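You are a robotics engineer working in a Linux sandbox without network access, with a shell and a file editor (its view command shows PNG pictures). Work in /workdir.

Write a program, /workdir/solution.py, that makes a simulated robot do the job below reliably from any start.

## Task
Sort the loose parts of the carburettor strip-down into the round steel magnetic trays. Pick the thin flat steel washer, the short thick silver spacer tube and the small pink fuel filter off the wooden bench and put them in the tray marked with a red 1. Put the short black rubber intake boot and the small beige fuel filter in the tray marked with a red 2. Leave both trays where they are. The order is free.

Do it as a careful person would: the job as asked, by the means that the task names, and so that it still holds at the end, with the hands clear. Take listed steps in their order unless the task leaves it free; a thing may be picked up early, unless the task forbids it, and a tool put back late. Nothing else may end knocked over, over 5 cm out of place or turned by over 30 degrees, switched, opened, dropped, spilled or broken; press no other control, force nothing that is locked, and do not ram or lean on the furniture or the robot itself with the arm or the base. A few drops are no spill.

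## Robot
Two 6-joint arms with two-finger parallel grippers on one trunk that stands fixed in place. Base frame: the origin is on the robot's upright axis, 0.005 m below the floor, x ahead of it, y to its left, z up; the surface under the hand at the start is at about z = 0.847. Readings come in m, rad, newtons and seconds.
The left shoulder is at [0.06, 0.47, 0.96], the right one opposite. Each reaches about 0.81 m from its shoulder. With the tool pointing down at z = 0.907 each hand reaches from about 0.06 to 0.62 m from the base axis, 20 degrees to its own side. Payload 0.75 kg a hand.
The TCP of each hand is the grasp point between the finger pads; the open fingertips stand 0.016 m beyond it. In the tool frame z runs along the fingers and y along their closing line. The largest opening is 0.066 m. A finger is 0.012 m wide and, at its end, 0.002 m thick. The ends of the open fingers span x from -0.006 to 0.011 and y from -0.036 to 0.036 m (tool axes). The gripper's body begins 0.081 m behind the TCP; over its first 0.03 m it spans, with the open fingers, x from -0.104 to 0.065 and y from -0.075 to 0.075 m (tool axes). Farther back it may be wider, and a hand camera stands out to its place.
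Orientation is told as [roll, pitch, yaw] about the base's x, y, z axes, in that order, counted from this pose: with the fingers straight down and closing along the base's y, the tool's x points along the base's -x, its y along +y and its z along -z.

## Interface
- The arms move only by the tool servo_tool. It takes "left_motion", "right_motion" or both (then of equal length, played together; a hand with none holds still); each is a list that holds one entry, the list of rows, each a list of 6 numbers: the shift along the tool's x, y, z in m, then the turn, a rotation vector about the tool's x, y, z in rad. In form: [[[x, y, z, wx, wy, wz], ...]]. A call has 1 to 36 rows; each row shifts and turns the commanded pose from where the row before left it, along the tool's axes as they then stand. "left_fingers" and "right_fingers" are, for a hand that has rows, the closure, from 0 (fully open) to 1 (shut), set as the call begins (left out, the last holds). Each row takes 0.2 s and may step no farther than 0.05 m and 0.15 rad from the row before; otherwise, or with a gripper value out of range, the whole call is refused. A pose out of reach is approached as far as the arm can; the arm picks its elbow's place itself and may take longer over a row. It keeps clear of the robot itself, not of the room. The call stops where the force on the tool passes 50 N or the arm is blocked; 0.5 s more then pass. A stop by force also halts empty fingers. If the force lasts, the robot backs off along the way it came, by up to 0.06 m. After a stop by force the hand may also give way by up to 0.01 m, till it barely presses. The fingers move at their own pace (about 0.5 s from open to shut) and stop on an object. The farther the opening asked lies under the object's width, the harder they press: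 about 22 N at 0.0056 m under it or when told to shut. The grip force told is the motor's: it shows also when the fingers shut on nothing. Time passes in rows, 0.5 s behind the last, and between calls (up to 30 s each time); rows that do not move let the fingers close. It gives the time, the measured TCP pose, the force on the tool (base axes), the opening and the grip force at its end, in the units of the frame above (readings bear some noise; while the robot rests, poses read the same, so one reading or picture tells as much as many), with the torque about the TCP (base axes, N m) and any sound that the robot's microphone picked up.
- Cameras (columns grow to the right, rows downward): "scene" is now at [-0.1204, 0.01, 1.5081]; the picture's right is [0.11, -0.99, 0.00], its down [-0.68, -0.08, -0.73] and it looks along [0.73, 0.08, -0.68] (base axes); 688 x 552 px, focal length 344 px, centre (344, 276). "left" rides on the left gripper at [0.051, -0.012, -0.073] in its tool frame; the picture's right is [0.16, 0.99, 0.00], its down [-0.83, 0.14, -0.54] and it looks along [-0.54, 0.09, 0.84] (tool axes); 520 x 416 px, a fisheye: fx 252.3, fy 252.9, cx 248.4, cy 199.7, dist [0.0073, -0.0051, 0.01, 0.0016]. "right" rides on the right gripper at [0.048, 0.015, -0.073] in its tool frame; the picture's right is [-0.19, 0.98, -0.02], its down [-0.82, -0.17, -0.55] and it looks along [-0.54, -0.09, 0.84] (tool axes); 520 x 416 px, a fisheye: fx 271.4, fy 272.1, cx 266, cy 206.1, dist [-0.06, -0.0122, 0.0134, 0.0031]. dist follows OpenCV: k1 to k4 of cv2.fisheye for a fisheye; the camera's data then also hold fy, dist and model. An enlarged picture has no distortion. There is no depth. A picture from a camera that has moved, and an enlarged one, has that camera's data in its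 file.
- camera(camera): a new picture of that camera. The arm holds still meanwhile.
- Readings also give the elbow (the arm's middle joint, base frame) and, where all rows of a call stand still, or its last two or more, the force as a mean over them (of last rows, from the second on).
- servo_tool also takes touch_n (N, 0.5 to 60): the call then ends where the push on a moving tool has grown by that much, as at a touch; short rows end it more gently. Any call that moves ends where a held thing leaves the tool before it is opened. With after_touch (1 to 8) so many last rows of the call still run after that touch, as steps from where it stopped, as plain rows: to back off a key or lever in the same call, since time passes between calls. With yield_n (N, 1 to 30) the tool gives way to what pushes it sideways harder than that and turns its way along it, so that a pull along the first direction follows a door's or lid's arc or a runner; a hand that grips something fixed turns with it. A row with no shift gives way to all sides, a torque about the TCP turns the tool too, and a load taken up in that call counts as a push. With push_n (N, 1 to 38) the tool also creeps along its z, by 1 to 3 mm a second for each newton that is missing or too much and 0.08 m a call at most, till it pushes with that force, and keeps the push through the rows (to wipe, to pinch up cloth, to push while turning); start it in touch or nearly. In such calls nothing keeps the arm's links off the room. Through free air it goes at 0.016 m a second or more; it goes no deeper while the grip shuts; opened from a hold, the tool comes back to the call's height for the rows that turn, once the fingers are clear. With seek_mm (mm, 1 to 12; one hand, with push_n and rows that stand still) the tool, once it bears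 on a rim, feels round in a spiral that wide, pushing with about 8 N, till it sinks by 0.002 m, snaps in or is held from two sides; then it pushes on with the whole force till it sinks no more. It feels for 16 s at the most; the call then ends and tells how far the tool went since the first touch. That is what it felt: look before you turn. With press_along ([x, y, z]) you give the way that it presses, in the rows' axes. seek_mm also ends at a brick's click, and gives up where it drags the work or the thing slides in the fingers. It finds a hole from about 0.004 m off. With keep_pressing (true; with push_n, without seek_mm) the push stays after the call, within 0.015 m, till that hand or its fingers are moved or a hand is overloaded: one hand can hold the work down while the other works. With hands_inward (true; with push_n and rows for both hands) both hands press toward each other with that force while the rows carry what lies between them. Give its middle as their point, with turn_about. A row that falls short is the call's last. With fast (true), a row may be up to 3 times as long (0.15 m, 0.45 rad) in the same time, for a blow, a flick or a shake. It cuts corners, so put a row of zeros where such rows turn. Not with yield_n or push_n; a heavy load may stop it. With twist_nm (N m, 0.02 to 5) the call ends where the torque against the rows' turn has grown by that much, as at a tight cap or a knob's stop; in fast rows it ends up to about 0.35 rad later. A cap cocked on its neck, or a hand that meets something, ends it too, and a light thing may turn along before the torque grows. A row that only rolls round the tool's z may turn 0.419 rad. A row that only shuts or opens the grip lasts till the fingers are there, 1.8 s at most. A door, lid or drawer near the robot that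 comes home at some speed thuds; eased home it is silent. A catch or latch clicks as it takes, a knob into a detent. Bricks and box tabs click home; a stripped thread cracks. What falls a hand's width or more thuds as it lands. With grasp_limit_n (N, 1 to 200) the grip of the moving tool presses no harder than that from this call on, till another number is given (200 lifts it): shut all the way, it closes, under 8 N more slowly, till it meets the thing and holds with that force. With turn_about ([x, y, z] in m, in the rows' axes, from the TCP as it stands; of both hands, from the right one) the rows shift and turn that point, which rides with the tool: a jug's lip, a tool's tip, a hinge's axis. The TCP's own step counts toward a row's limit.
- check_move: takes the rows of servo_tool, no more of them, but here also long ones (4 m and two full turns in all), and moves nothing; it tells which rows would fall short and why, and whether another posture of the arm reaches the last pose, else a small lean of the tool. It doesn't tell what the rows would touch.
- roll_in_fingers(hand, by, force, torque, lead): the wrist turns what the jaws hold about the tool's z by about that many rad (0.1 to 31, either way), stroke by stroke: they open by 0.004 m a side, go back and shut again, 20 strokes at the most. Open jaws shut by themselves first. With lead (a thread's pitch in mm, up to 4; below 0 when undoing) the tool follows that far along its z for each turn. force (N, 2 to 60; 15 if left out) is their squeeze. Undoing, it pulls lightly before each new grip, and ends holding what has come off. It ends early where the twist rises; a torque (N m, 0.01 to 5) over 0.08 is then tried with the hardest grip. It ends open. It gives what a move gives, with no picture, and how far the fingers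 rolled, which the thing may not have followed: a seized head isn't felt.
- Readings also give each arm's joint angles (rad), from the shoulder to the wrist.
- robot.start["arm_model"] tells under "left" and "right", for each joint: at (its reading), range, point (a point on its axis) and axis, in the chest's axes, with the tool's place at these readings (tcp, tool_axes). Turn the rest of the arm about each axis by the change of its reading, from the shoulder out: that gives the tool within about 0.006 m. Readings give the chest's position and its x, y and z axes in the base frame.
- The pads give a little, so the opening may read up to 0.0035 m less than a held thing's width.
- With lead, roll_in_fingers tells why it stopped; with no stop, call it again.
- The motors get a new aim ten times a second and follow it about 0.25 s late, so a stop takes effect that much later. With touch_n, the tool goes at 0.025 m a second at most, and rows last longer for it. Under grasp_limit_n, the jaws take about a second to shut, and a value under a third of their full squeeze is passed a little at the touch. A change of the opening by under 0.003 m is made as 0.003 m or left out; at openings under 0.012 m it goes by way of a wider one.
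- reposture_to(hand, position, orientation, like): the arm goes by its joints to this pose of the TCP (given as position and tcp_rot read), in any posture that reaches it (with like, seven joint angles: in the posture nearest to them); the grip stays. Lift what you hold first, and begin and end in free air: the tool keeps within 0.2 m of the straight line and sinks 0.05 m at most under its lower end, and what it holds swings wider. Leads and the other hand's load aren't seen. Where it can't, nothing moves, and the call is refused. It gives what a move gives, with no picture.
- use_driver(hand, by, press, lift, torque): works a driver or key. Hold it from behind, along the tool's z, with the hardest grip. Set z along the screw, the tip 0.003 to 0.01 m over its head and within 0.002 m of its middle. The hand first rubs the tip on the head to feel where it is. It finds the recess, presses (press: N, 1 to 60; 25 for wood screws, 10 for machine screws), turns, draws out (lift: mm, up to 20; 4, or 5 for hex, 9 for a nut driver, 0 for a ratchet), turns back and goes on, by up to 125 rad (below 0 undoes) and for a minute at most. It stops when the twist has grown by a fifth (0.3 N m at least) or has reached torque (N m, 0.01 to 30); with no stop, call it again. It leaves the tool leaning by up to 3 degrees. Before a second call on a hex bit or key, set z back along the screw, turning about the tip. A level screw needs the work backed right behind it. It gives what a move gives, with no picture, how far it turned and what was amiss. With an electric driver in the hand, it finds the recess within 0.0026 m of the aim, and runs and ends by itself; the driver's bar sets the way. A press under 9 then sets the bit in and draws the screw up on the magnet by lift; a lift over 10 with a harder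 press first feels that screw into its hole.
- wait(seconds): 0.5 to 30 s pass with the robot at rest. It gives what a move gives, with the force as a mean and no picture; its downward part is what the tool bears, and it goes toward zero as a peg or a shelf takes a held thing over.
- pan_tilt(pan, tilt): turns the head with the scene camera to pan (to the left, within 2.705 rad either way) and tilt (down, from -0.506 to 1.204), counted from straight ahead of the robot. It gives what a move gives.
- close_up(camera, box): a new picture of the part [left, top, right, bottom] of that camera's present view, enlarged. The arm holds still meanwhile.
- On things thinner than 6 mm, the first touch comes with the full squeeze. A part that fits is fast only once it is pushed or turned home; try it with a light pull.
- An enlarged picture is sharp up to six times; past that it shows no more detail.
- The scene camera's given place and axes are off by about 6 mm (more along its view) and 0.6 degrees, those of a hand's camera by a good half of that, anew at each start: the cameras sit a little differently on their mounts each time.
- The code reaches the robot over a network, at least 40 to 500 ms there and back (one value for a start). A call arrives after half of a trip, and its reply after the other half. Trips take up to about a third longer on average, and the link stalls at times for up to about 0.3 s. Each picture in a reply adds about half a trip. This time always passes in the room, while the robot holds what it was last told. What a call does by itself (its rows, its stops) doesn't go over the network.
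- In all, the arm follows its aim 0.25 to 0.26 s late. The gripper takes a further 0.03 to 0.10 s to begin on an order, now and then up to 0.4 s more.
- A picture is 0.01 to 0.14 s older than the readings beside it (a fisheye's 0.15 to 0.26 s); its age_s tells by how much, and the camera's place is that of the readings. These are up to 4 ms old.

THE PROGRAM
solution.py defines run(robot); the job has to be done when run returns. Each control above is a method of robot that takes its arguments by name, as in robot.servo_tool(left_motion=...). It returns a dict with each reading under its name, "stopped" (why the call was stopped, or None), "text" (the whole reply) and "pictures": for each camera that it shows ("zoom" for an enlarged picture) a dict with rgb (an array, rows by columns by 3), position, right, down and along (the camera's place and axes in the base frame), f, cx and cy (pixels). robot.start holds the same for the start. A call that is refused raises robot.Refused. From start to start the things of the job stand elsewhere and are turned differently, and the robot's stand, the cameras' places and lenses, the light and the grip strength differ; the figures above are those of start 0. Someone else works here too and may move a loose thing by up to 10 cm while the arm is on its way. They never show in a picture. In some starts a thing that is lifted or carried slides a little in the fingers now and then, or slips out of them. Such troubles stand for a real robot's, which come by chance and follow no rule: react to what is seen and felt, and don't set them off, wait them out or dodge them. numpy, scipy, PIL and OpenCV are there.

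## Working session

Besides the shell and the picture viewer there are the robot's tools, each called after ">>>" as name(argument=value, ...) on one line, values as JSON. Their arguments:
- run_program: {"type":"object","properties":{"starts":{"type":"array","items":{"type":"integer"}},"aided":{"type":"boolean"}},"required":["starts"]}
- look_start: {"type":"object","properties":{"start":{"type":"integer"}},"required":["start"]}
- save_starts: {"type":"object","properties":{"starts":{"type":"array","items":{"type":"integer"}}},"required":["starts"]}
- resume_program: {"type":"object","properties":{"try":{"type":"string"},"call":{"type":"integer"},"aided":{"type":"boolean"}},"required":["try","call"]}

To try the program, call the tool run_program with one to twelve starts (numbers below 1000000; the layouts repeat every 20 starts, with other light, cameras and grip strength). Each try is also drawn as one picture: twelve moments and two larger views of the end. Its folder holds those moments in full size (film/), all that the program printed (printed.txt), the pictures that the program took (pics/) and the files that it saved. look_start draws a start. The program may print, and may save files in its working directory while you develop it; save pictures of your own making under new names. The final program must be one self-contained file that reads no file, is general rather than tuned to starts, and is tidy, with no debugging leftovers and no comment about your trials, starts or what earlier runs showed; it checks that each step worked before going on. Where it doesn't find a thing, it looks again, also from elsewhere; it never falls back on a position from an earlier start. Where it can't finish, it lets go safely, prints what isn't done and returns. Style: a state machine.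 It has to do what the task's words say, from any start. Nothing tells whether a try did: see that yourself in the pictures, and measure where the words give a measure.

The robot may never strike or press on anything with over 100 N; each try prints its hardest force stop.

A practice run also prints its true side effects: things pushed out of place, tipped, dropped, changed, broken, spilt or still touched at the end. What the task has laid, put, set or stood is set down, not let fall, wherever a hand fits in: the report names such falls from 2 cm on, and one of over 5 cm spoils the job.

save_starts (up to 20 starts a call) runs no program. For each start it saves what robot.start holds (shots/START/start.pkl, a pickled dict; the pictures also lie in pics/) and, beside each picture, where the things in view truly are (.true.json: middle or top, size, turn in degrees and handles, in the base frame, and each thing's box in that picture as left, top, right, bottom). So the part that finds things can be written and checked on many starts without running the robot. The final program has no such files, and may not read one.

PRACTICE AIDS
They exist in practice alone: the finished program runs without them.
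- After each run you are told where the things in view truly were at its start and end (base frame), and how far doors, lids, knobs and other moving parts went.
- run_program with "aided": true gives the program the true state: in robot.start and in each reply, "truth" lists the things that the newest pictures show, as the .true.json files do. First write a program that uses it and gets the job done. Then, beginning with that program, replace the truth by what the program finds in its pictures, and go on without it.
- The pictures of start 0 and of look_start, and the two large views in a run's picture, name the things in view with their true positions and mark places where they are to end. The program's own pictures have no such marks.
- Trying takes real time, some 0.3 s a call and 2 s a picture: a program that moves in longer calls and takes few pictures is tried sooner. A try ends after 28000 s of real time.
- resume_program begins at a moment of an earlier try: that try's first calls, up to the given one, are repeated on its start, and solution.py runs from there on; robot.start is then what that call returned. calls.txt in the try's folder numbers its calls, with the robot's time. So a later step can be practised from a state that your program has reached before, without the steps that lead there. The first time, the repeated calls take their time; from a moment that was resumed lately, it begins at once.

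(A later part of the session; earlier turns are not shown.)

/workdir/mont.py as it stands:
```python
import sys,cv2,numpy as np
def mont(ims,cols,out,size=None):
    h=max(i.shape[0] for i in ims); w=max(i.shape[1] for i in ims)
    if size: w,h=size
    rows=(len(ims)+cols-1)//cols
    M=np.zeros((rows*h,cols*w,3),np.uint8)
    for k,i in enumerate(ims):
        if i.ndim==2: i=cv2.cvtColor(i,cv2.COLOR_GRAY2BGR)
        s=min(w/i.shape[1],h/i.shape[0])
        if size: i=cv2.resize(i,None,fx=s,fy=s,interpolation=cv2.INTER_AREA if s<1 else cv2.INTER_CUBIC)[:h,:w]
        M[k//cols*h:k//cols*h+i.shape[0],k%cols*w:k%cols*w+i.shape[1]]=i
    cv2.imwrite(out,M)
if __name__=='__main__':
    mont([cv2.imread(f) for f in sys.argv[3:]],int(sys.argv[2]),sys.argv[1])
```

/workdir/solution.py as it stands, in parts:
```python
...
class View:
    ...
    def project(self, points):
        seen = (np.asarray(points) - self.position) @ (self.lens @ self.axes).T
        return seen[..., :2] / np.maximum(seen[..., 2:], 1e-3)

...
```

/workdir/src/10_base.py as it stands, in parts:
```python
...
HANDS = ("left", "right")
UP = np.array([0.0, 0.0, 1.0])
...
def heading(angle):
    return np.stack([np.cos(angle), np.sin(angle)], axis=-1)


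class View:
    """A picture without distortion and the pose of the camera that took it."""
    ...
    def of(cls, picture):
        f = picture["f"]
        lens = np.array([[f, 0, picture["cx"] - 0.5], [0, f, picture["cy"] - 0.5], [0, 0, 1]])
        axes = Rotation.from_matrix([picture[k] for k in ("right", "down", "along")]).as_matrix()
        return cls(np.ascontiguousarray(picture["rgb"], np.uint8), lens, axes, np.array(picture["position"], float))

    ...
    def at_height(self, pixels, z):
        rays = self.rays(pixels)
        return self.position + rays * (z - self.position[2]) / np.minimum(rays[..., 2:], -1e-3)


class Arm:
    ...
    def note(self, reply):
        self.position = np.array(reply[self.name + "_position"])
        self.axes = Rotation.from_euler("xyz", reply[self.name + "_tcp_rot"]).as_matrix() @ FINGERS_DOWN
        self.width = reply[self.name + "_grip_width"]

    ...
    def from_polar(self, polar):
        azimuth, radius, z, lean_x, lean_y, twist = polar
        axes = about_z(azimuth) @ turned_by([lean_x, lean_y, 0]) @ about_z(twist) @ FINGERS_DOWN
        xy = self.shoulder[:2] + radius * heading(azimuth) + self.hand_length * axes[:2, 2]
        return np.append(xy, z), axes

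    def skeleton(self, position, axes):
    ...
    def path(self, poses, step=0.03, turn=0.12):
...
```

>>> run_program(starts=[2,13], aided=true)

```text
start 2: the program ran to its end; ended at 28 s after 27 calls; force stops 0; side effects: none; picture: runs/004_start2/film.png
truly, at the start (base frame, m): magnetic tray 1 top [0.515, 0.407, 0.958], turned -95.0 degrees; intake boot middle [0.387, 0.115, 0.965], turned -93.0 degrees; magnetic tray 2 top [0.616, 0.261, 0.958], turned -95.0 degrees; spacer middle [0.526, 0.559, 0.958], turned -141.0 degrees; fuel filter middle [0.665, 0.612, 0.957], turned -78.0 degrees; fuel filter middle [0.438, 0.184, 0.957], turned 73.0 degrees; magnetic tray middle [0.515, 0.407, 0.965], turned -95.0 degrees; magnetic tray middle [0.616, 0.261, 0.963], turned -95.0 degrees; jet spanner middle [0.679, 0.545, 0.948], turned 7.0 degrees
truly, at the end (base frame, m): magnetic tray 1 top [0.515, 0.407, 0.958], turned -95.0 degrees; intake boot middle [0.387, 0.115, 0.965], turned -93.0 degrees; magnetic tray 2 top [0.616, 0.261, 0.958], turned -95.0 degrees; spacer middle [0.526, 0.559, 0.958], turned -141.0 degrees; fuel filter middle [0.665, 0.612, 0.957], turned -78.0 degrees; fuel filter middle [0.438, 0.184, 0.957], turned 73.0 degrees; magnetic tray middle [0.616, 0.261, 0.963], turned -95.0 degrees; magnetic tray middle [0.515, 0.407, 0.965], turned -95.0 degrees; hardened old gasket middle [0.604, -0.004, 0.947]; spare float bowl middle [0.806, 0.121, 0.976], turned -62.0 degrees; grease brush middle [0.795, 0.312, 0.951], turned -7.0 degrees; brass brush middle [0.776, 0.394, 0.958], turned 24.0 degrees; measuring jug middle [0.639, -0.214, 1.019], turned -122.0 degrees; jet spanner middle [0.679, 0.545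, 0.948], turned 7.0 degrees
truly, parts that move: fourth drain screw turns from 0 (shut) to 360 (open) degrees: 0 at the start, 0 to 0 on the way, 0 at the end
left [0.064 0.045 0.034 0.03  0.032 0.033 0.034 0.035 0.036 0.037 0.038 0.039]
right [0.    0.001 0.002 0.003 0.004 0.005 0.006 0.007 0.008 0.009 0.01  0.011]
7 tiles

start 13: the program ran to its end; ended at 35 s after 30 calls; force stops 0; side effects: none; picture: runs/004_start13/film.png
truly, at the start (base frame, m): steel washer middle [0.197, 0.826, 0.944], turned -112.0 degrees; magnetic tray 1 top [0.329, 0.617, 0.956], turned -39.0 degrees; intake boot middle [0.523, 0.518, 0.964], turned -103.0 degrees; magnetic tray 2 top [0.549, 0.726, 0.956], turned -38.0 degrees; spacer middle [0.252, 0.802, 0.956], turned 160.0 degrees; fuel filter middle [0.251, 0.953, 0.955], turned -30.0 degrees; fuel filter middle [0.661, 0.656, 0.955], turned -84.0 degrees; magnetic tray middle [0.329, 0.617, 0.963], turned -39.0 degrees
truly, at the end (base frame, m): steel washer middle [0.197, 0.826, 0.944], turned -112.0 degrees; magnetic tray 1 top [0.329, 0.617, 0.956], turned -39.0 degrees; intake boot middle [0.523, 0.518, 0.964], turned -103.0 degrees; magnetic tray 2 top [0.549, 0.726, 0.956], turned -38.0 degrees; spacer middle [0.252, 0.802, 0.956], turned 160.0 degrees; fuel filter middle [0.251, 0.953, 0.955], turned -30.0 degrees; fuel filter middle [0.661, 0.656, 0.955], turned -84.0 degrees; magnetic tray middle [0.549, 0.726, 0.961], turned -38.0 degrees; spare float bowl middle [0.818, 0.769, 0.974], turned -40.0 degrees; hardened old gasket middle [0.864, 0.634, 0.945]; grease tin middle [0.742, 0.869, 0.961], turned -88.0 degrees; grease brush middle [0.604, 0.905, 0.949], turned 50.0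 degrees; brass brush middle [0.507, 0.895, 0.955], turned 45.0 degrees; caliper slider middle [0.879, 0.88, 0.95], slid to 0.0628 (shut 0.0, open 0.157); digital caliper middle [0.9, 0.889, 0.949], turned -38.0 degrees; measuring jug middle [0.956, 0.487, 1.024], turned -136.0 degrees
truly, parts that move: fourth drain screw turns from 0 (shut) to 360 (open) degrees: 0 at the start, 0 to 0 on the way, 0 at the end; caliper slider slides from 0 (shut) to 157 (open) mm: 62.8 at the start, 62.8 to 62.8 on the way, 62.8 at the end
left [0.317 0.293 0.274 0.268 0.269 0.268 0.27  0.271 0.278 0.284 0.293 0.301]
right [0.    0.001 0.002 0.003 0.004 0.005 0.006 0.007 0.008 0.009 0.01  0.011]
7 tiles
```

```bash
cd /workdir && cat > t4.py <<'E'
exec(open('src/10_base.py').read())
import pickle,sys
from mont import mont
ims=[]
for d in sys.argv[1:]:
    D=pickle.load(open(d+'/data.pkl','rb'))
    sc=View.of(D['scene']); z=2.3
    K=sc.lens.copy(); K[:2]*=z; K[:2,2]+=(z-1)/2
    M=cv2.resize(sc.rgb,None,fx=z,fy=z)//2
    for t in D['tiles']:
        v=View.of(t); cv2.warpAffine(cv2.GaussianBlur(v.rgb,(0,0),.8),(K@np.linalg.inv(v.lens))[:2],M.shape[1::-1],M,borderMode=cv2.BORDER_TRANSPARENT)
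    ims.append(M[250:850,:,::-1])
mont(ims,1,'v/a.png')
E
python3 t4.py runs/004_start2 runs/004_start13
```

```text
(no output)
```

View /workdir/v/a.png

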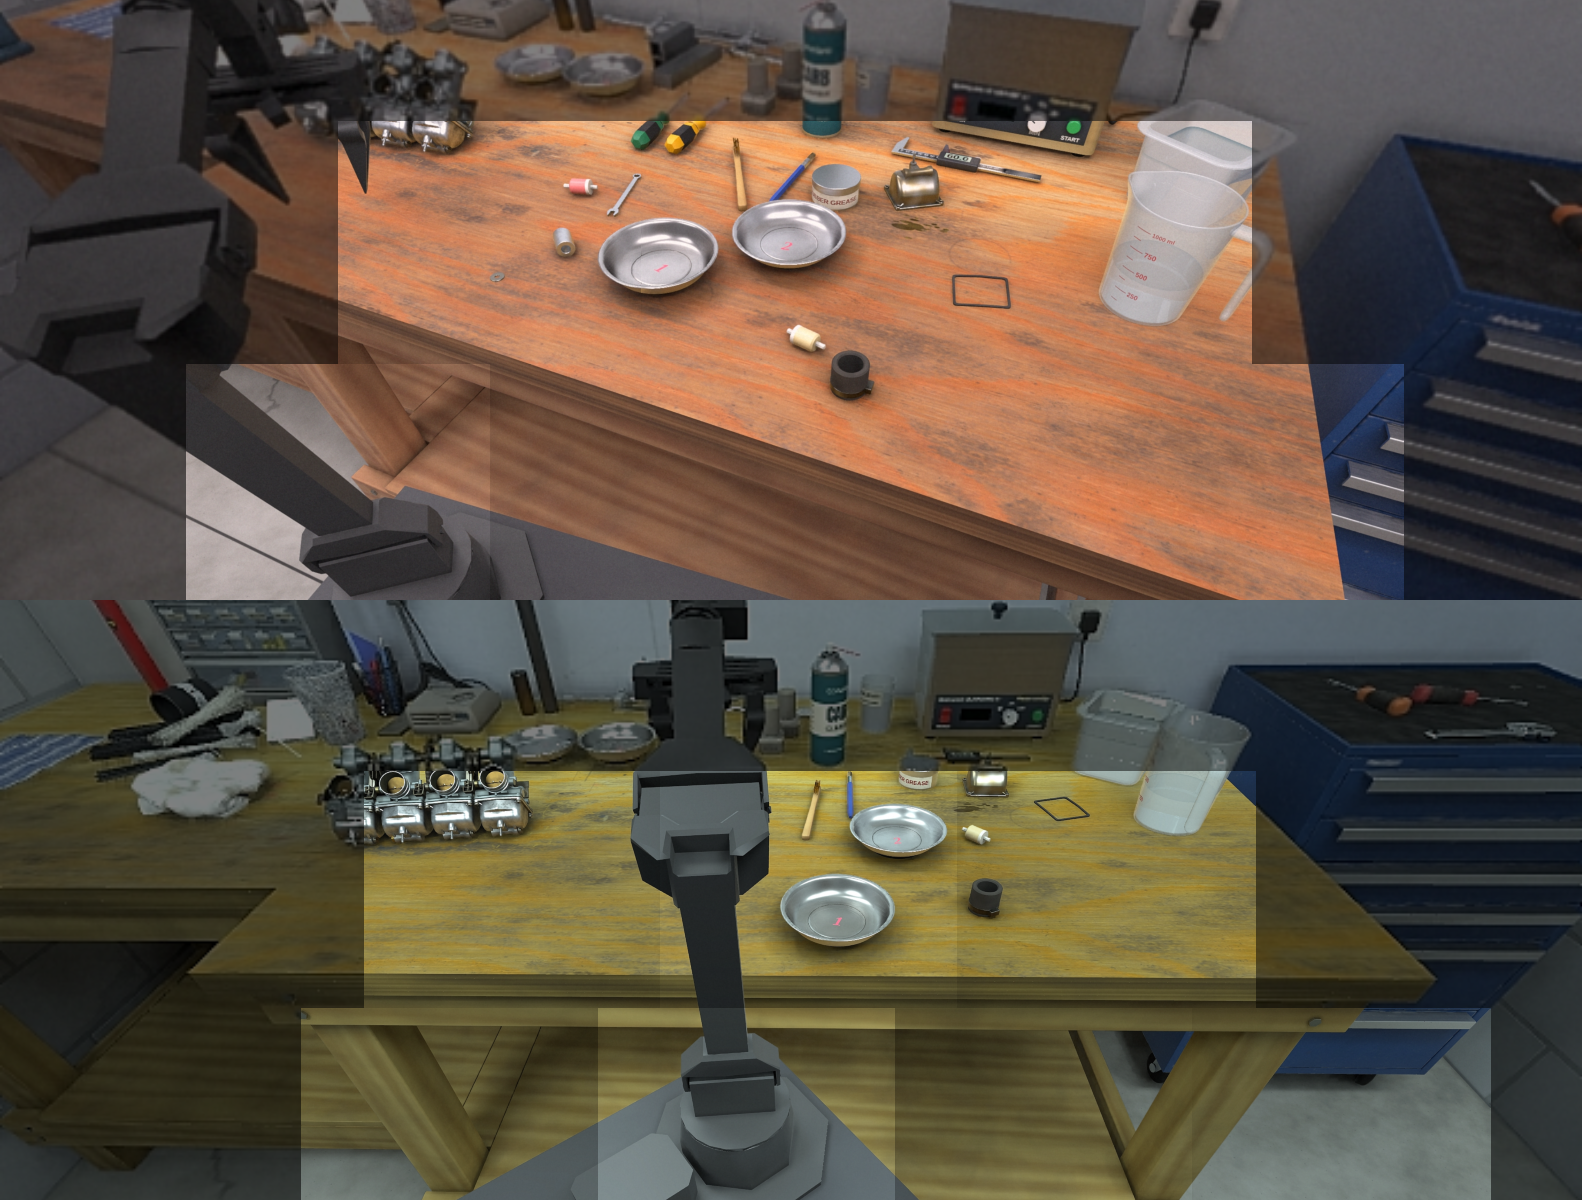

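```bash
cd /workdir && cat > exp2.py <<'E'
def hidden_by(arm, pose, eye, rays):
    position, axes = pose
    elbow, wrist = arm.skeleton(position, axes)
    balls = [(arm.shoulder - 0.1 * UP, 0.11), (position - 0.11 * axes[:, 2], 0.135), (position - 0.02 * axes[:, 2], 0.08)]
    balls += [(arm.shoulder + (elbow - arm.shoulder) * t, 0.06 + 0.04 * t) for t in np.linspace(0, 1, 8)]
    balls += [(elbow + (wrist - elbow) * t, 0.065) for t in np.linspace(0, 1, 8)]
    rays = rays / np.linalg.norm(rays, axis=-1, keepdims=True)
    out = np.zeros(rays.shape[:-1], bool)
    for c, r in balls:
        d = c - eye
        out |= rays @ d > np.sqrt(d @ d - r * r)
    return out

def run(robot):
    import pickle
    S=robot.start
    arms={h:Arm(h,S) for h in HANDS}
    D={'hand':[],'truth':[]}
    def go(a,poses,**k):
        rows=a.rows(a.path(poses))
        for i in range(0,len(rows),36):
            r=robot.servo_tool(**{a.name+'_motion':[rows[i:i+36]]},**k)
            if r['stopped']: print('STOP',r['stopped'])
        a.note(r); return r
    def shot(a,box,tag,t=None):
        c=S['pictures'][a.name]
        b=[max(0,int(c['cx']+box[0]*c['f'])),max(0,int(c['cy']+box[1]*c['f'])),min(520,int(c['cx']+box[2]*c['f'])),min(416,int(c['cy']+box[3]*c['f']))]
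        r=robot.close_up(camera=a.name,box=b)
        D['hand'].append(dict(tag=tag,thing=t,hand=a.name,pic=r['pictures']['zoom'],position=a.position,axes=a.axes,width=a.width,aim=a.aim,truth=r['truth']))
        D['truth']+=[t for t in r['truth'] if t not in D['truth']]
    sc=View.of(S['pictures']['scene']); H,W=sc.rgb.shape[:2]
    pan=S['head pan, tilt'][0]
    px=np.stack(np.meshgrid(np.arange(W),np.arange(H)),-1); rays=sc.rays(px)
    weight=np.zeros((H,W))
    for z in (.83,.99):
        g=sc.at_height(px,z)[...,:2]
        d=np.min([np.linalg.norm(g-a.shoulder[:2],axis=-1) for a in arms.values()],0)
        rel=g-sc.position[:2]; ahead=rel@heading(pan); side=rel@heading(pan+np.pi/2)
        weight+=(d<.8)*(d>.2)*(ahead>.33)*(ahead<1.15)*(abs(side)<.62)*np.exp(-.5*(side/.35)**2)*ahead**2
    weight/=weight.sum()
    top=max(1.17,*[a.position[2] for a in arms.values()])
    zoom=min(6,int(round(1500/sc.lens[0,0]))); tw,th=W//zoom,H//zoom
    K=sc.lens.copy(); K[:2]*=zoom; K[:2,2]+=(zoom-1)/2
    M=np.zeros((H*zoom,W*zoom,3),np.uint8); seen=np.zeros((H,W),bool)
    free0=~np.any([hidden_by(a,(a.position,a.axes),sc.position,rays) for a in arms.values()],0)
    n=0
    for rnd in range(3):
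        want=weight*~seen
        best={}
        for a in arms.values():
            opts=[a.from_polar([az,0.28,top,0,0,0]) for az in a.side*np.arange(0,1.7,.4)]
            v=a.shoulder-sc.position; az0=np.arctan2(v[1],v[0])
            if abs(az0-pan)<.75: opts+=[a.from_polar([az0+s*1.45,0.45,top,0,0,0]) for s in(-a.side,a.side)]
            cost=[(want[::4,::4]*hidden_by(a,o,sc.position,rays[::4,::4])).sum()*16+.002*k for k,o in enumerate(opts)]
            best[a.name]=opts[int(np.argmin(cost))]
        free=~np.any([hidden_by(a,best[a.name],sc.position,rays) for a in arms.values()],0)
        if (want*free).sum()<.03: break
        for a in arms.values(): go(a,[(np.append(a.aim[0][:2],top),a.aim[1]),best[a.name]])
        need=want*free
        while need.sum()>.01:
            rows=np.cumsum(need.sum(1)); y=min(int(np.searchsorted(rows,.004)),H-th)
            cols=np.cumsum(need[y:y+th].sum(0)); x=min(int(np.searchsorted(cols,min(.002,cols[-1]/4))),W-tw)
            box=np.s_[y:y+th,x:x+tw]
            if need[box].sum()>.008:
                t=View.of((r:=robot.close_up(camera='scene',box=[x,y,x+tw,y+th]))['pictures']['zoom']); n+=1
                D['truth']+=[u for u in r['truth'] if u not in D['truth']]
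                A=K@np.linalg.inv(t.lens); A[:2,2]-=[x*zoom,y*zoom]
                tile=cv2.warpAffine(t.rgb,A[:2],(tw*zoom,th*zoom),flags=cv2.INTER_CUBIC,borderMode=cv2.BORDER_REPLICATE)
                small=cv2.resize(tile,(tw,th),interpolation=cv2.INTER_AREA).mean(2); both=free[box]&free0[box]
                gain=np.median(sc.rgb[box].mean(2)[both]/(small[both]+.1)) if both.sum()>200 else 1
                m=cv2.resize((free[box]&~seen[box]).astype(np.uint8),None,fx=zoom,fy=zoom,interpolation=cv2.INTER_NEAREST)>0
                M[y*zoom:(y+th)*zoom,x*zoom:(x+tw)*zoom][m]=np.clip(tile*gain,0,255)[m]
                seen[box]|=free[box]
            need[:y]=0; need[y:y+th,:x+tw]=0
    print(n,'tiles',rnd,'postures')
    D['mosaic']=(cv2.imencode('.png',M)[1],K,sc.axes,sc.position,seen); T=list(D['truth'])
    D['park']={h:a.from_polar([a.side*.8,0.28,top,0,0,0]) for h,a in arms.items()}
    tr=[t for t in T if t['name']=='magnetic tray 1'][0]['top']
    near=lambda p:min(arms.values(),key=lambda a:np.linalg.norm(a.shoulder[:2]-p[:2]))
    def over(a,p,z,tw=0):
        v=np.array(p[:2])-a.shoulder[:2]; az=np.arctan2(v[1],v[0]); r=np.linalg.norm(v)
        for t in np.arange(0,.85,.05):
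            rr=np.sqrt(.598**2-(z+.2*np.cos(t)-.96)**2)
            if r-.2*np.sin(t)<rr: break
        return a.from_polar([az,min(rr,r-.2*np.sin(t)),z,0,-t,tw])
    a=near(np.array(tr)); v=np.array(tr[:2])-a.shoulder[:2]
    go(a,[a.from_polar([np.arctan2(v[1],v[0]),.43,top,0,0,0])]); shot(a,(-.85,-.68,.85,.28),'high')
    parts=[t for t in T if t['name'] in('steel washer','spacer','fuel filter','intake boot')]
    parts.sort(key=lambda t:near(np.array(t['centre'])) is not a)
    last=a; cal=set()
    for t in parts:
        p=np.array(t['centre']); a=near(p); h=t['foot_top_z'][0]
        if a is not last: go(last,[D['park'][last.name]])
        last=a
        go(a,[over(a,p,h+.13),over(a,p,h+.085)],**{a.name+'_fingers':0}); shot(a,(-.85,-.68,.85,.28),t['name'],t)
        if a.name not in cal:
            cal.add(a.name); shot(a,(-.48,-.4,.48,.3),'tips')
            go(a,[a.aim,a.aim,a.aim],**{a.name+'_fingers':.55}); shot(a,(-.48,-.4,.48,.3),'tips')
        go(a,[over(a,p,h+.13)])
    D['start']={k:v for k,v in S.items() if k!='pictures'}
    pickle.dump(D,open('data.pkl','wb'))
E
cat src/10_base.py exp2.py > solution.py
```

```text
(no output)
```

>>> run_program(starts=[1,2,4,5,6,7,9,11,12,13,16,17], aided=true)

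```text
start 1: the program ran to its end; ended at 66 s after 47 calls; force stops 0; side effects: none; picture: runs/005_start1/film.png
truly, at the start (base frame, m): steel washer middle [0.412, 0.156, 0.848], turned -131.0 degrees; magnetic tray 1 top [0.458, 0.032, 0.858], turned -86.0 degrees; intake boot middle [0.37, -0.138, 0.865], turned 28.0 degrees; magnetic tray 2 top [0.572, -0.084, 0.858], turned -86.0 degrees; spacer middle [0.413, 0.281, 0.859], turned 107.0 degrees; fuel filter middle [0.592, 0.173, 0.858], turned -13.0 degrees; fuel filter middle [0.623, -0.216, 0.858], turned -25.0 degrees; magnetic tray middle [0.458, 0.032, 0.865], turned -86.0 degrees; jet spanner middle [0.577, 0.125, 0.849], turned -24.0 degrees; magnetic tray middle [0.572, -0.084, 0.863], turned -86.0 degrees
truly, at the end (base frame, m): steel washer middle [0.412, 0.156, 0.848], turned -131.0 degrees; magnetic tray 1 top [0.458, 0.032, 0.858], turned -86.0 degrees; intake boot middle [0.37, -0.138, 0.865], turned 28.0 degrees; magnetic tray 2 top [0.572, -0.084, 0.858], turned -86.0 degrees; spacer middle [0.413, 0.281, 0.859], turned 107.0 degrees; fuel filter middle [0.592, 0.173, 0.858], turned -13.0 degrees; fuel filter middle [0.623, -0.216, 0.858], turned -25.0 degrees; spare float bowl middle [0.754, -0.257, 0.875], turned -76.0 degrees; grease tin lid middle [0.73, -0.107, 0.877], turned -103.0 degrees; magnetic tray middle [0.572, -0.084, 0.863], turned -86.0 degrees; grease tin middle [0.73, -0.107, 0.864], turned -103.0 degrees; hardened old gasket middle [0.639, -0.381, 0.848]; grease brush middle [0.724, -0.01, 0.852], turned 2.0 degrees; caliper slider middle [0.878, -0.209, 0.853], slid to 0.057 (shut 0.0, open 0.143); digital caliper middle [0.896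, -0.217, 0.852], turned -86.0 degrees; magnetic tray middle [0.458, 0.032, 0.865], turned -86.0 degrees
truly, parts that move: choke lever turns from 0 (shut) to 72 (open) degrees: -0 at the start, -0 to -0 on the way, -0 at the end; throttle lever turns from 0 (shut) to 55 (open) degrees: -0 at the start, -0 to -0 on the way, -0 at the end; third drain screw turns from 0 (shut) to 360 (open) degrees: 0 at the start, 0 to 0 on the way, 0 at the end; fourth drain screw turns from 0 (shut) to 360 (open) degrees: 0 at the start, 0 to 0 on the way, 0 at the end; caliper slider slides from 0 (shut) to 143 (open) mm: 57 at the start, 57 to 57 on the way, 57 at the end
17 tiles 2 postures

start 2: the program ran to its end; ended at 39 s after 37 calls; force stops 0; side effects: none; picture: runs/005_start2/film.png
truly, at the start (base frame, m): magnetic tray 1 top [0.515, 0.407, 0.958], turned -95.0 degrees; intake boot middle [0.387, 0.115, 0.965], turned -93.0 degrees; magnetic tray 2 top [0.616, 0.261, 0.958], turned -95.0 degrees; spacer middle [0.526, 0.559, 0.958], turned -141.0 degrees; fuel filter middle [0.665, 0.612, 0.957], turned -78.0 degrees; fuel filter middle [0.438, 0.184, 0.957], turned 73.0 degrees; magnetic tray middle [0.515, 0.407, 0.965], turned -95.0 degrees; magnetic tray middle [0.616, 0.261, 0.963], turned -95.0 degrees; jet spanner middle [0.679, 0.545, 0.948], turned 7.0 degrees
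truly, at the end (base frame, m): magnetic tray 1 top [0.515, 0.407, 0.958], turned -95.0 degrees; intake boot middle [0.387, 0.115, 0.965], turned -93.0 degrees; magnetic tray 2 top [0.616, 0.261, 0.958], turned -95.0 degrees; spacer middle [0.526, 0.559, 0.958], turned -141.0 degrees; fuel filter middle [0.665, 0.612, 0.957], turned -78.0 degrees; fuel filter middle [0.438, 0.184, 0.957], turned 73.0 degrees; magnetic tray middle [0.616, 0.261, 0.963], turned -95.0 degrees; magnetic tray middle [0.515, 0.407, 0.965], turned -95.0 degrees; hardened old gasket middle [0.604, -0.004, 0.947]; spare float bowl middle [0.806, 0.121, 0.976], turned -62.0 degrees; grease brush middle [0.795, 0.312, 0.951], turned -7.0 degrees; brass brush middle [0.776, 0.394, 0.958], turned 24.0 degrees; measuring jug middle [0.639, -0.214, 1.019], turned -122.0 degrees; jet spanner middle [0.679, 0.545, 0.948], turned 7.0 degrees
truly, parts that move: fourth drain screw turns from 0 (shut) to 360 (open) degrees: 0 at the start, 0 to 0 on the way, 0 at the end
11 tiles 2 postures

start 4: the program ran to its end; ended at 45 s after 38 calls; force stops 0; side effects: none; picture: runs/005_start4/film.png
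truly, at the start (base frame, m): steel washer middle [0.492, -0.248, 0.924], turned 161.0 degrees; magnetic tray 1 top [0.527, -0.393, 0.935], turned -96.0 degrees; intake boot middle [0.467, -0.586, 0.942], turned 125.0 degrees; magnetic tray 2 top [0.61, -0.624, 0.935], turned 105.0 degrees; spacer middle [0.601, -0.262, 0.935], turned 146.0 degrees; fuel filter middle [0.722, -0.275, 0.934], turned -143.0 degrees; fuel filter middle [0.472, -0.758, 0.934], turned 1.0 degrees; magnetic tray middle [0.527, -0.393, 0.942], turned -96.0 degrees
truly, at the end (base frame, m): steel washer middle [0.492, -0.248, 0.924], turned 161.0 degrees; magnetic tray 1 top [0.527, -0.393, 0.935], turned -96.0 degrees; intake boot middle [0.467, -0.586, 0.942], turned 125.0 degrees; magnetic tray 2 top [0.61, -0.624, 0.935], turned 105.0 degrees; spacer middle [0.601, -0.262, 0.935], turned 146.0 degrees; fuel filter middle [0.722, -0.275, 0.934], turned -143.0 degrees; fuel filter middle [0.472, -0.758, 0.934], turned 1.0 degrees
12 tiles 2 postures

start 5: the program ran to its end; ended at 68 s after 50 calls; force stops 0; side effects: none; picture: runs/005_start5/film.png
truly, at the start (base frame, m): steel washer middle [0.48, 0.417, 0.971], turned -158.0 degrees; magnetic tray 1 top [0.437, 0.214, 0.982], turned -95.0 degrees; intake boot middle [0.39, 0.072, 0.99], turned -49.0 degrees; magnetic tray 2 top [0.64, 0.046, 0.982], turned -9.0 degrees; spacer middle [0.46, 0.335, 0.983], turned -49.0 degrees; fuel filter middle [0.537, 0.385, 0.981], turned -104.0 degrees; fuel filter middle [0.437, -0.11, 0.981], turned 135.0 degrees; magnetic tray middle [0.437, 0.214, 0.99], turned -95.0 degrees; measuring jug middle [0.641, -0.486, 1.049], turned -109.0 degrees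; jet spanner middle [0.646, 0.348, 0.972], turned -6.0 degrees
truly, at the end (base frame, m): steel washer middle [0.48, 0.417, 0.971], turned -158.0 degrees; magnetic tray 1 top [0.437, 0.214, 0.982], turned -95.0 degrees; intake boot middle [0.39, 0.072, 0.99], turned -49.0 degrees; magnetic tray 2 top [0.64, 0.046, 0.982], turned -9.0 degrees; spacer middle [0.46, 0.335, 0.983], turned -49.0 degrees; fuel filter middle [0.537, 0.385, 0.981], turned -104.0 degrees; fuel filter middle [0.437, -0.11, 0.981], turned 135.0 degrees; hardened old gasket middle [0.653, -0.156, 0.971]; magnetic tray middle [0.64, 0.046, 0.987], turned -9.0 degrees; magnetic tray middle [0.437, 0.214, 0.99], turned -95.0 degrees; spare float bowl middle [0.784, -0.044, 1.001], turned -84.0 degrees; measuring jug middle [0.641, -0.486, 1.049], turned -109.0 degrees
truly, parts that move: fourth drain screw turns from 0 (shut) to 360 (open) degrees: 0 at the start, 0 to 0 on the way, 0 at the end
20 tiles 2 postures

start 6: the program ran to its end; ended at 51 s after 48 calls; force stops 0; side effects: none; picture: runs/005_start6/film.png
truly, at the start (base frame, m): steel washer middle [0.427, 0.204, 0.937], turned -31.0 degrees; magnetic tray 1 top [0.413, 0.034, 0.948], turned -26.0 degrees; intake boot middle [0.39, -0.256, 0.956], turned -119.0 degrees; magnetic tray 2 top [0.6, -0.095, 0.948], turned -93.0 degrees; spacer middle [0.633, 0.291, 0.949], turned 88.0 degrees; fuel filter middle [0.573, 0.306, 0.948], turned -93.0 degrees; fuel filter middle [0.636, -0.23, 0.948], turned 144.0 degrees; magnetic tray middle [0.413, 0.034, 0.956], turned -26.0 degrees; hardened old gasket middle [0.625, -0.415, 0.937]; measuring jug middle [0.656, -0.555, 1.009], turned -145.0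 degrees
truly, at the end (base frame, m): steel washer middle [0.427, 0.204, 0.937], turned -31.0 degrees; magnetic tray 1 top [0.413, 0.034, 0.948], turned -26.0 degrees; intake boot middle [0.39, -0.256, 0.956], turned -119.0 degrees; magnetic tray 2 top [0.6, -0.095, 0.948], turned -93.0 degrees; spacer middle [0.633, 0.291, 0.949], turned 88.0 degrees; fuel filter middle [0.573, 0.306, 0.948], turned -93.0 degrees; fuel filter middle [0.636, -0.23, 0.948], turned 144.0 degrees; magnetic tray middle [0.6, -0.095, 0.953], turned -93.0 degrees; hardened old gasket middle [0.625, -0.415, 0.937]; grease tin lid middle [0.818, -0.128, 0.969], turned -133.0 degrees; spare float bowl middle [0.825, -0.315, 0.967], turned -87.0 degrees; grease tin middle [0.818, -0.128, 0.954], turned -133.0 degrees; grease brush middle [0.777, -0.038, 0.941], turned -5.0 degrees; brass brush middle [0.75, 0.007, 0.949], turned 0.0 degrees; caliper slider middle [0.916, -0.277, 0.943], slid to 0.0627 (shut 0.0, open 0.157); digital caliper middle [0.934, -0.289, 0.941], turned -93.0 degrees
truly, parts that move: choke lever turns from 0 (shut) to 72 (open) degrees: -0 at the start, -0 to -0 on the way, -0 at the end; third drain screw turns from 0 (shut) to 360 (open) degrees: 0 at the start, 0 to 0 on the way, 0 at the end; fourth drain screw turns from 0 (shut) to 360 (open) degrees: 0 at the start, 0 to 0 on the way, 0 at the end; caliper slider slides from 0 (shut) to 157 (open) mm: 62.7 at the start, 62.7 to 62.7 on the way, 62.7 at the end
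18 tiles 2 postures

start 7: the program ran to its end; ended at 47 s after 41 calls; force stops 0; side effects: none; picture: runs/005_start7/film.png
truly, at the start (base frame, m): steel washer middle [0.326, 0.366, 0.834], turned 49.0 degrees; magnetic tray 1 top [0.352, 0.223, 0.843], turned -1.0 degrees; intake boot middle [0.363, 0.047, 0.85], turned -130.0 degrees; magnetic tray 2 top [0.487, -0.052, 0.843], turned 11.0 degrees; spacer middle [0.451, 0.32, 0.844], turned -108.0 degrees; fuel filter middle [0.525, 0.378, 0.843], turned 101.0 degrees; fuel filter middle [0.384, -0.11, 0.843], turned -75.0 degrees; magnetic tray middle [0.487, -0.052, 0.848], turned 11.0 degrees; magnetic tray middle [0.352, 0.223, 0.85], turned -1.0 degrees; jet spanner middle [0.572, 0.272, 0.835], turned -25.0 degrees; grease tin lid middle [0.692, 0.007, 0.861], turned -108.0 degrees; brass brush middle [0.613, 0.21, 0.843], turned 42.0 degrees
truly, at the end (base frame, m): steel washer middle [0.326, 0.366, 0.834], turned 49.0 degrees; magnetic tray 1 top [0.352, 0.223, 0.843], turned -1.0 degrees; intake boot middle [0.363, 0.047, 0.85], turned -130.0 degrees; magnetic tray 2 top [0.487, -0.052, 0.843], turned 11.0 degrees; spacer middle [0.451, 0.32, 0.844], turned -108.0 degrees; fuel filter middle [0.525, 0.378, 0.843], turned 101.0 degrees; fuel filter middle [0.384, -0.11, 0.843], turned -75.0 degrees; magnetic tray middle [0.487, -0.052, 0.848], turned 11.0 degrees; magnetic tray middle [0.352, 0.223, 0.85], turned -1.0 degrees; choke lever middle [0.549, 0.754, 0.901], turned to -0.0 degrees (shut 0.0, open 72.0); throttle lever middle [0.594, 0.751, 0.927], turned to -0.0 degrees (shut 0.0, open 55.0); grease tin lid middle [0.692, 0.007, 0.861], turned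 -108.0 degrees; jet spanner middle [0.572, 0.272, 0.835], turned -25.0 degrees
truly, parts that move: choke lever turns from 0 (shut) to 72 (open) degrees: -0 at the start, -0 to -0 on the way, -0 at the end; throttle lever turns from 0 (shut) to 55 (open) degrees: -0 at the start, -0 to -0 on the way, -0 at the end; fourth drain screw turns from 0 (shut) to 360 (open) degrees: -0 at the start, -0 to -0 on the way, -0 at the end; third drain screw turns from 0 (shut) to 360 (open) degrees: 0 at the start, 0 to 0 on the way, 0 at the end
11 tiles 2 postures

start 9: the program ran to its end; ended at 52 s after 41 calls; force stops 0; side effects: none; picture: runs/005_start9/film.png
truly, at the start (base frame, m): steel washer middle [0.303, 0.151, 0.874], turned -4.0 degrees; magnetic tray 1 top [0.465, 0.07, 0.884], turned -85.0 degrees; intake boot middle [0.446, -0.067, 0.892], turned 28.0 degrees; magnetic tray 2 top [0.583, -0.046, 0.884], turned -85.0 degrees; spacer middle [0.483, 0.25, 0.885], turned -140.0 degrees; fuel filter middle [0.413, 0.294, 0.884], turned 112.0 degrees; fuel filter middle [0.431, -0.282, 0.884], turned 145.0 degrees; magnetic tray middle [0.465, 0.07, 0.891], turned -85.0 degrees; magnetic tray middle [0.583, -0.046, 0.889], turned -85.0 degrees; jet spanner middle [0.624, 0.224, 0.875], turned -20.0 degrees; brass brush middle [0.641, 0.128, 0.884], turned -10.0 degrees; hardened old gasket middle [0.622, -0.275, 0.874]
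truly, at the end (base frame, m): steel washer middle [0.303, 0.151, 0.874], turned -4.0 degrees; magnetic tray 1 top [0.465, 0.07, 0.884], turned -85.0 degrees; intake boot middle [0.446, -0.067, 0.892], turned 28.0 degrees; magnetic tray 2 top [0.583, -0.046, 0.884], turned -85.0 degrees; spacer middle [0.483, 0.25, 0.885], turned -140.0 degrees; fuel filter middle [0.413, 0.294, 0.884], turned 112.0 degrees; fuel filter middle [0.431, -0.282, 0.884], turned 145.0 degrees; hardened old gasket middle [0.622, -0.275, 0.874]; magnetic tray middle [0.583, -0.046, 0.889], turned -85.0 degrees; grease tin lid middle [0.715, -0.081, 0.903], turned -33.0 degrees; grease tin middle [0.715, -0.081, 0.89], turned -33.0 degrees; choke lever middle [0.558, 0.686, 0.945], turned to -0.0 degrees (shut 0.0, open 72.0); magnetic tray middle [0.465, 0.07, 0.891], turned -85.0 degrees; measuring jug middle [0.699, -0.545, 0.941], turned -94.0 degrees; float bowl middle [0.531, 0.707, 0.89], turned -77.0 degrees; spare float bowl middle [0.792, -0.222, 0.901], turned -58.0 degrees
truly, parts that move: choke lever turns from 0 (shut) to 72 (open) degrees: -0 at the start, -0 to -0 on the way, -0 at the end; throttle lever turns from 0 (shut) to 55 (open) degrees: -0 at the start, -0 to -0 on the way, -0 at the end; fourth drain screw turns from 0 (shut) to 360 (open) degrees: 0 at the start, 0 to 0 on the way, 0 at the end; third drain screw turns from 0 (shut) to 360 (open) degrees: 0 at the start, 0 to 0 on the way, 0 at the end
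13 tiles 2 postures

start 11: the program ran to its end; ended at 46 s after 39 calls; force stops 0; side effects: none; picture: runs/005_start11/film.png
truly, at the start (base frame, m): steel washer middle [0.548, 0.366, 0.969], turned -100.0 degrees; magnetic tray 1 top [0.381, 0.199, 0.98], turned 155.0 degrees; intake boot middle [0.353, 0.018, 0.988], turned 123.0 degrees; magnetic tray 2 top [0.617, 0.009, 0.98], turned -116.0 degrees; spacer middle [0.637, 0.394, 0.981], turned -64.0 degrees; fuel filter middle [0.589, 0.294, 0.98], turned 7.0 degrees; fuel filter middle [0.495, -0.178, 0.98], turned -48.0 degrees; magnetic tray middle [0.381, 0.199, 0.988], turned 155.0 degrees; measuring jug middle [0.654, -0.412, 1.04], turned -122.0 degrees; hardened old gasket middle [0.598, -0.255, 0.969]; magnetic tray middle [0.617, 0.009, 0.986], turned -116.0 degrees
truly, at the end (base frame, m): steel washer middle [0.548, 0.366, 0.969], turned -100.0 degrees; magnetic tray 1 top [0.381, 0.199, 0.98], turned 155.0 degrees; intake boot middle [0.353, 0.018, 0.988], turned 123.0 degrees; magnetic tray 2 top [0.617, 0.009, 0.98], turned -116.0 degrees; spacer middle [0.637, 0.394, 0.981], turned -64.0 degrees; fuel filter middle [0.589, 0.294, 0.98], turned 7.0 degrees; fuel filter middle [0.495, -0.178, 0.98], turned -48.0 degrees; hardened old gasket middle [0.598, -0.255, 0.969]; magnetic tray middle [0.617, 0.009, 0.986], turned -116.0 degrees; measuring jug middle [0.654, -0.412, 1.04], turned -122.0 degrees; spare float bowl middle [0.808, -0.145, 0.999], turned -44.0 degrees; grease tin lid middle [0.78, 0.04, 1.001], turned -49.0 degrees; grease tin middle [0.78, 0.04, 0.986], turned -49.0 degrees; magnetic tray middle [0.381, 0.199, 0.988], turned 155.0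 degrees; grease brush middle [0.787, 0.132, 0.973], turned -6.0 degrees; caliper slider middle [0.927, -0.116, 0.975], slid to 0.0647 (shut 0.0, open 0.162)
truly, parts that move: fourth drain screw turns from 0 (shut) to 360 (open) degrees: 0 at the start, 0 to 0 on the way, 0 at the end; third drain screw turns from 0 (shut) to 360 (open) degrees: 0 at the start, 0 to 0 on the way, 0 at the end; caliper slider slides from 0 (shut) to 162 (open) mm: 64.7 at the start, 64.7 to 64.7 on the way, 64.7 at the end
11 tiles 2 postures

start 12: the program ran to its end; ended at 50 s after 41 calls; force stops 0; side effects: none; picture: runs/005_start12/film.png
truly, at the start (base frame, m): magnetic tray 1 top [0.46, 0.012, 0.939], turned -109.0 degrees; intake boot middle [0.546, -0.198, 0.947], turned 155.0 degrees; magnetic tray 2 top [0.69, -0.13, 0.939], turned -88.0 degrees; spacer middle [0.474, 0.203, 0.94], turned 168.0 degrees; fuel filter middle [0.723, 0.188, 0.939], turned -68.0 degrees; fuel filter middle [0.671, -0.271, 0.939], turned -16.0 degrees; magnetic tray middle [0.46, 0.012, 0.946], turned -109.0 degrees
truly, at the end (base frame, m): magnetic tray 1 top [0.46, 0.012, 0.939], turned -109.0 degrees; intake boot middle [0.546, -0.198, 0.947], turned 155.0 degrees; magnetic tray 2 top [0.69, -0.13, 0.939], turned -88.0 degrees; spacer middle [0.474, 0.203, 0.94], turned 168.0 degrees; fuel filter middle [0.723, 0.188, 0.939], turned -68.0 degrees; fuel filter middle [0.671, -0.271, 0.939], turned -16.0 degrees; magnetic tray middle [0.69, -0.13, 0.944], turned -88.0 degrees; hardened old gasket middle [0.834, -0.412, 0.928]; spare float bowl middle [0.898, -0.292, 0.957], turned -32.0 degrees; grease tin lid middle [0.91, -0.154, 0.959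], turned -144.0 degrees; grease tin middle [0.91, -0.154, 0.945], turned -144.0 degrees; grease brush middle [0.859, -0.055, 0.932], turned 0.0 degrees; brass brush middle [0.786, 0.032, 0.938], turned 17.0 degrees; caliper slider middle [1.019, -0.278, 0.934], slid to 0.0621 (shut 0.0, open 0.155); digital caliper middle [1.038, -0.288, 0.932], turned -88.0 degrees; magnetic tray middle [0.46, 0.012, 0.946], turned -109.0 degrees
truly, parts that move: choke lever turns from 0 (shut) to 72 (open) degrees: -0 at the start, -0 to -0 on the way, -0 at the end; second drain screw turns from 0 (shut) to 360 (open) degrees: -0 at the start, -0 to -0 on the way, -0 at the end; third drain screw turns from 0 (shut) to 360 (open) degrees: 0 at the start, 0 to 0 on the way, 0 at the end; fourth drain screw turns from 0 (shut) to 360 (open) degrees: 0 at the start, 0 to 0 on the way, 0 at the end; caliper slider slides from 0 (shut) to 155 (open) mm: 62.1 at the start, 62.1 to 62.1 on the way, 62.1 at the end
11 tiles 2 postures

start 13: the program ran to its end; ended at 51 s after 34 calls; force stops 0; side effects: none; picture: runs/005_start13/film.png
truly, at the start (base frame, m): steel washer middle [0.197, 0.826, 0.944], turned -112.0 degrees; magnetic tray 1 top [0.329, 0.617, 0.956], turned -39.0 degrees; intake boot middle [0.523, 0.518, 0.964], turned -103.0 degrees; magnetic tray 2 top [0.549, 0.726, 0.956], turned -38.0 degrees; spacer middle [0.252, 0.802, 0.956], turned 160.0 degrees; fuel filter middle [0.251, 0.953, 0.955], turned -30.0 degrees; fuel filter middle [0.661, 0.656, 0.955], turned -84.0 degrees; magnetic tray middle [0.329, 0.617, 0.963], turned -39.0 degrees
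truly, at the end (base frame, m): steel washer middle [0.197, 0.826, 0.944], turned -112.0 degrees; magnetic tray 1 top [0.329, 0.617, 0.956], turned -39.0 degrees; intake boot middle [0.523, 0.518, 0.964], turned -103.0 degrees; magnetic tray 2 top [0.549, 0.726, 0.956], turned -38.0 degrees; spacer middle [0.252, 0.802, 0.956], turned 160.0 degrees; fuel filter middle [0.251, 0.953, 0.955], turned -30.0 degrees; fuel filter middle [0.661, 0.656, 0.955], turned -84.0 degrees; measuring jug middle [0.956, 0.487, 1.024], turned -136.0 degrees
truly, parts that move: choke lever turns from 0 (shut) to 72 (open) degrees: -0 at the start, -0 to -0 on the way, -0 at the end; throttle lever turns from 0 (shut) to 55 (open) degrees: -0 at the start, -0 to -0 on the way, -0 at the end; third drain screw turns from 0 (shut) to 360 (open) degrees: 0 at the start, 0 to 0 on the way, 0 at the end
6 tiles 2 postures

start 16: the program ran to its end; ended at 46 s after 38 calls; force stops 0; side effects: none; picture: runs/005_start16/film.png
truly, at the start (base frame, m): steel washer middle [0.43, -0.463, 0.967], turned -163.0 degrees; magnetic tray 1 top [0.384, -0.596, 0.978], turned -144.0 degrees; intake boot middle [0.155, -0.777, 0.986], turned 176.0 degrees; magnetic tray 2 top [0.422, -0.835, 0.978], turned -136.0 degrees; spacer middle [0.484, -0.52, 0.979], turned -98.0 degrees; fuel filter middle [0.66, -0.486, 0.978], turned -18.0 degrees; fuel filter middle [0.235, -0.908, 0.978], turned 175.0 degrees; magnetic tray middle [0.384, -0.596, 0.986], turned -144.0 degrees
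truly, at the end (base frame, m): magnetic tray 1 top [0.384, -0.596, 0.978], turned -144.0 degrees; intake boot middle [0.155, -0.777, 0.986], turned 176.0 degrees; magnetic tray 2 top [0.422, -0.835, 0.978], turned -136.0 degrees; spacer middle [0.484, -0.52, 0.979], turned -98.0 degrees; fuel filter middle [0.66, -0.486, 0.978], turned -18.0 degrees; fuel filter middle [0.235, -0.908, 0.978], turned 175.0 degrees
10 tiles 2 postures

start 17: the program ran to its end; ended at 48 s after 44 calls; force stops 0; side effects: none; picture: runs/005_start17/film.png
truly, at the start (base frame, m): magnetic tray 1 top [0.41, -0.03, 0.879], turned 138.0 degrees; intake boot middle [0.532, -0.287, 0.886], turned 157.0 degrees; magnetic tray 2 top [0.696, -0.182, 0.879], turned -6.0 degrees; spacer middle [0.53, 0.107, 0.88], turned 115.0 degrees; fuel filter middle [0.598, 0.205, 0.879], turned 88.0 degrees; fuel filter middle [0.493, -0.186, 0.879], turned 88.0 degrees; magnetic tray middle [0.41, -0.03, 0.886], turned 138.0 degrees; float bowl middle [0.577, 0.704, 0.885], turned -77.0 degrees; float bowl middle [0.593, 0.634, 0.885], turned -77.0 degrees; choke lever middle [0.62, 0.613, 0.939], turned to -0.0 degrees (shut 0.0, open 72.0); top cover middle [0.666, 0.725, 0.968], turned -77.0 degrees; carburettor bank middle [0.649, 0.61, 0.92], turned -77.0 degrees; float bowl middle [0.609, 0.564, 0.885], turned -77.0 degrees; throttle lever middle [0.667, 0.612, 0.965], turned to -0.0 degrees (shut 0.0, open 55.0); top cover middle [0.682, 0.655, 0.968], turned -77.0 degrees; top cover middle [0.698, 0.584, 0.968], turned -77.0 degrees
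truly, at the end (base frame, m): steel washer middle [0.552, 0.236, 0.869], turned 163.0 degrees; magnetic tray 1 top [0.41, -0.03, 0.879], turned 138.0 degrees; intake boot middle [0.532, -0.287, 0.886], turned 157.0 degrees; magnetic tray 2 top [0.696, -0.182, 0.879], turned -6.0 degrees; spacer middle [0.53, 0.107, 0.88], turned 115.0 degrees; fuel filter middle [0.598, 0.205, 0.879], turned 88.0 degrees; fuel filter middle [0.493, -0.186, 0.879], turned 88.0 degrees; jet spanner middle [0.665, 0.111, 0.87], turned -10.0 degrees; brass brush middle [0.696, 0.027, 0.879], turned -16.0 degrees; cross-head screwdriver middle [0.859, 0.234, 0.881], turned -171.0 degrees; flat screwdriver middle [0.873, 0.172, 0.881], turned -176.0 degrees; bowl screw middle [0.636, 0.464, 0.921], turned -77.0 degrees; fourth drain screw middle [0.623, 0.47, 0.875], turned to 0.0 degrees (shut 0.0, open 360.0); bowl screw middle [0.668, 0.472, 0.879], turned -77.0 degrees; float bowl middle [0.625, 0.494, 0.885], turned -77.0 degrees; cover screw middle [0.721, 0.497, 0.961], turned -77.0 degrees
truly, parts that move: choke lever turns from 0 (shut) to 72 (open) degrees: -0 at the start, -0 to -0 on the way, -0 at the end; throttle lever turns from 0 (shut) to 55 (open) degrees: -0 at the start, -0 to -0 on the way, -0 at the end; third drain screw turns from 0 (shut) to 360 (open) degrees: 0 at the start, 0 to 0 on the way, 0 at the end; fourth drain screw turns from 0 (shut) to 360 (open) degrees: 0 at the start, 0 to 0 on the way, 0 at the end
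14 tiles 2 postures
```

```bash
cd /workdir
cat > dev.py <<'E'
import pickle,glob,sys,time
for f in sorted(glob.glob('/workdir/src/*.py')): exec(compile(open(f).read(),f,'exec'))
from mont import mont
def load(d):
    D=pickle.load(open(d+'/data.pkl','rb'))
    png,K,R,C,seen=D['mosaic']; M=cv2.imdecode(png,1)
    D['view']=View(M,K,R,C,cv2.resize(seen.astype(np.uint8),M.shape[1::-1],interpolation=cv2.INTER_NEAREST))
    D['h']=[t for t in D['truth'] if t['name']=='spacer'][0]['foot_top_z'][0]; D['name']=d.split('start')[-1]
    return D
DIRS=sorted(glob.glob('/workdir/runs/005_start*'),key=lambda d:int(d.split('start')[-1]))
E
cat > t5.py <<'E'
from dev import *
ims=[]
for d in DIRS:
    D=load(d); v=D['view']
    for n,k in (('steel washer',0),('spacer',0),('fuel filter',0),('fuel filter',1),('intake boot',0),('magnetic tray 2',0)):
        t=sorted([t for t in D['truth'] if t['name']==n],key=lambda t:-v.project(t.get('centre',t.get('top')))[0])
        if len(t)<=k: ims.append(np.zeros((10,10,3),np.uint8)); continue
        c=v.project(t[k].get('centre',t[k].get('top'))); r=60 if 'tray' not in n else 150
        ims.append(cv2.getRectSubPix(v.rgb,(2*r,2*r),tuple(c))[:,:,::-1])
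mont(ims,12,'v/a.png',(150,150))
E
python3 t5.py
```

```text
(no output)
```

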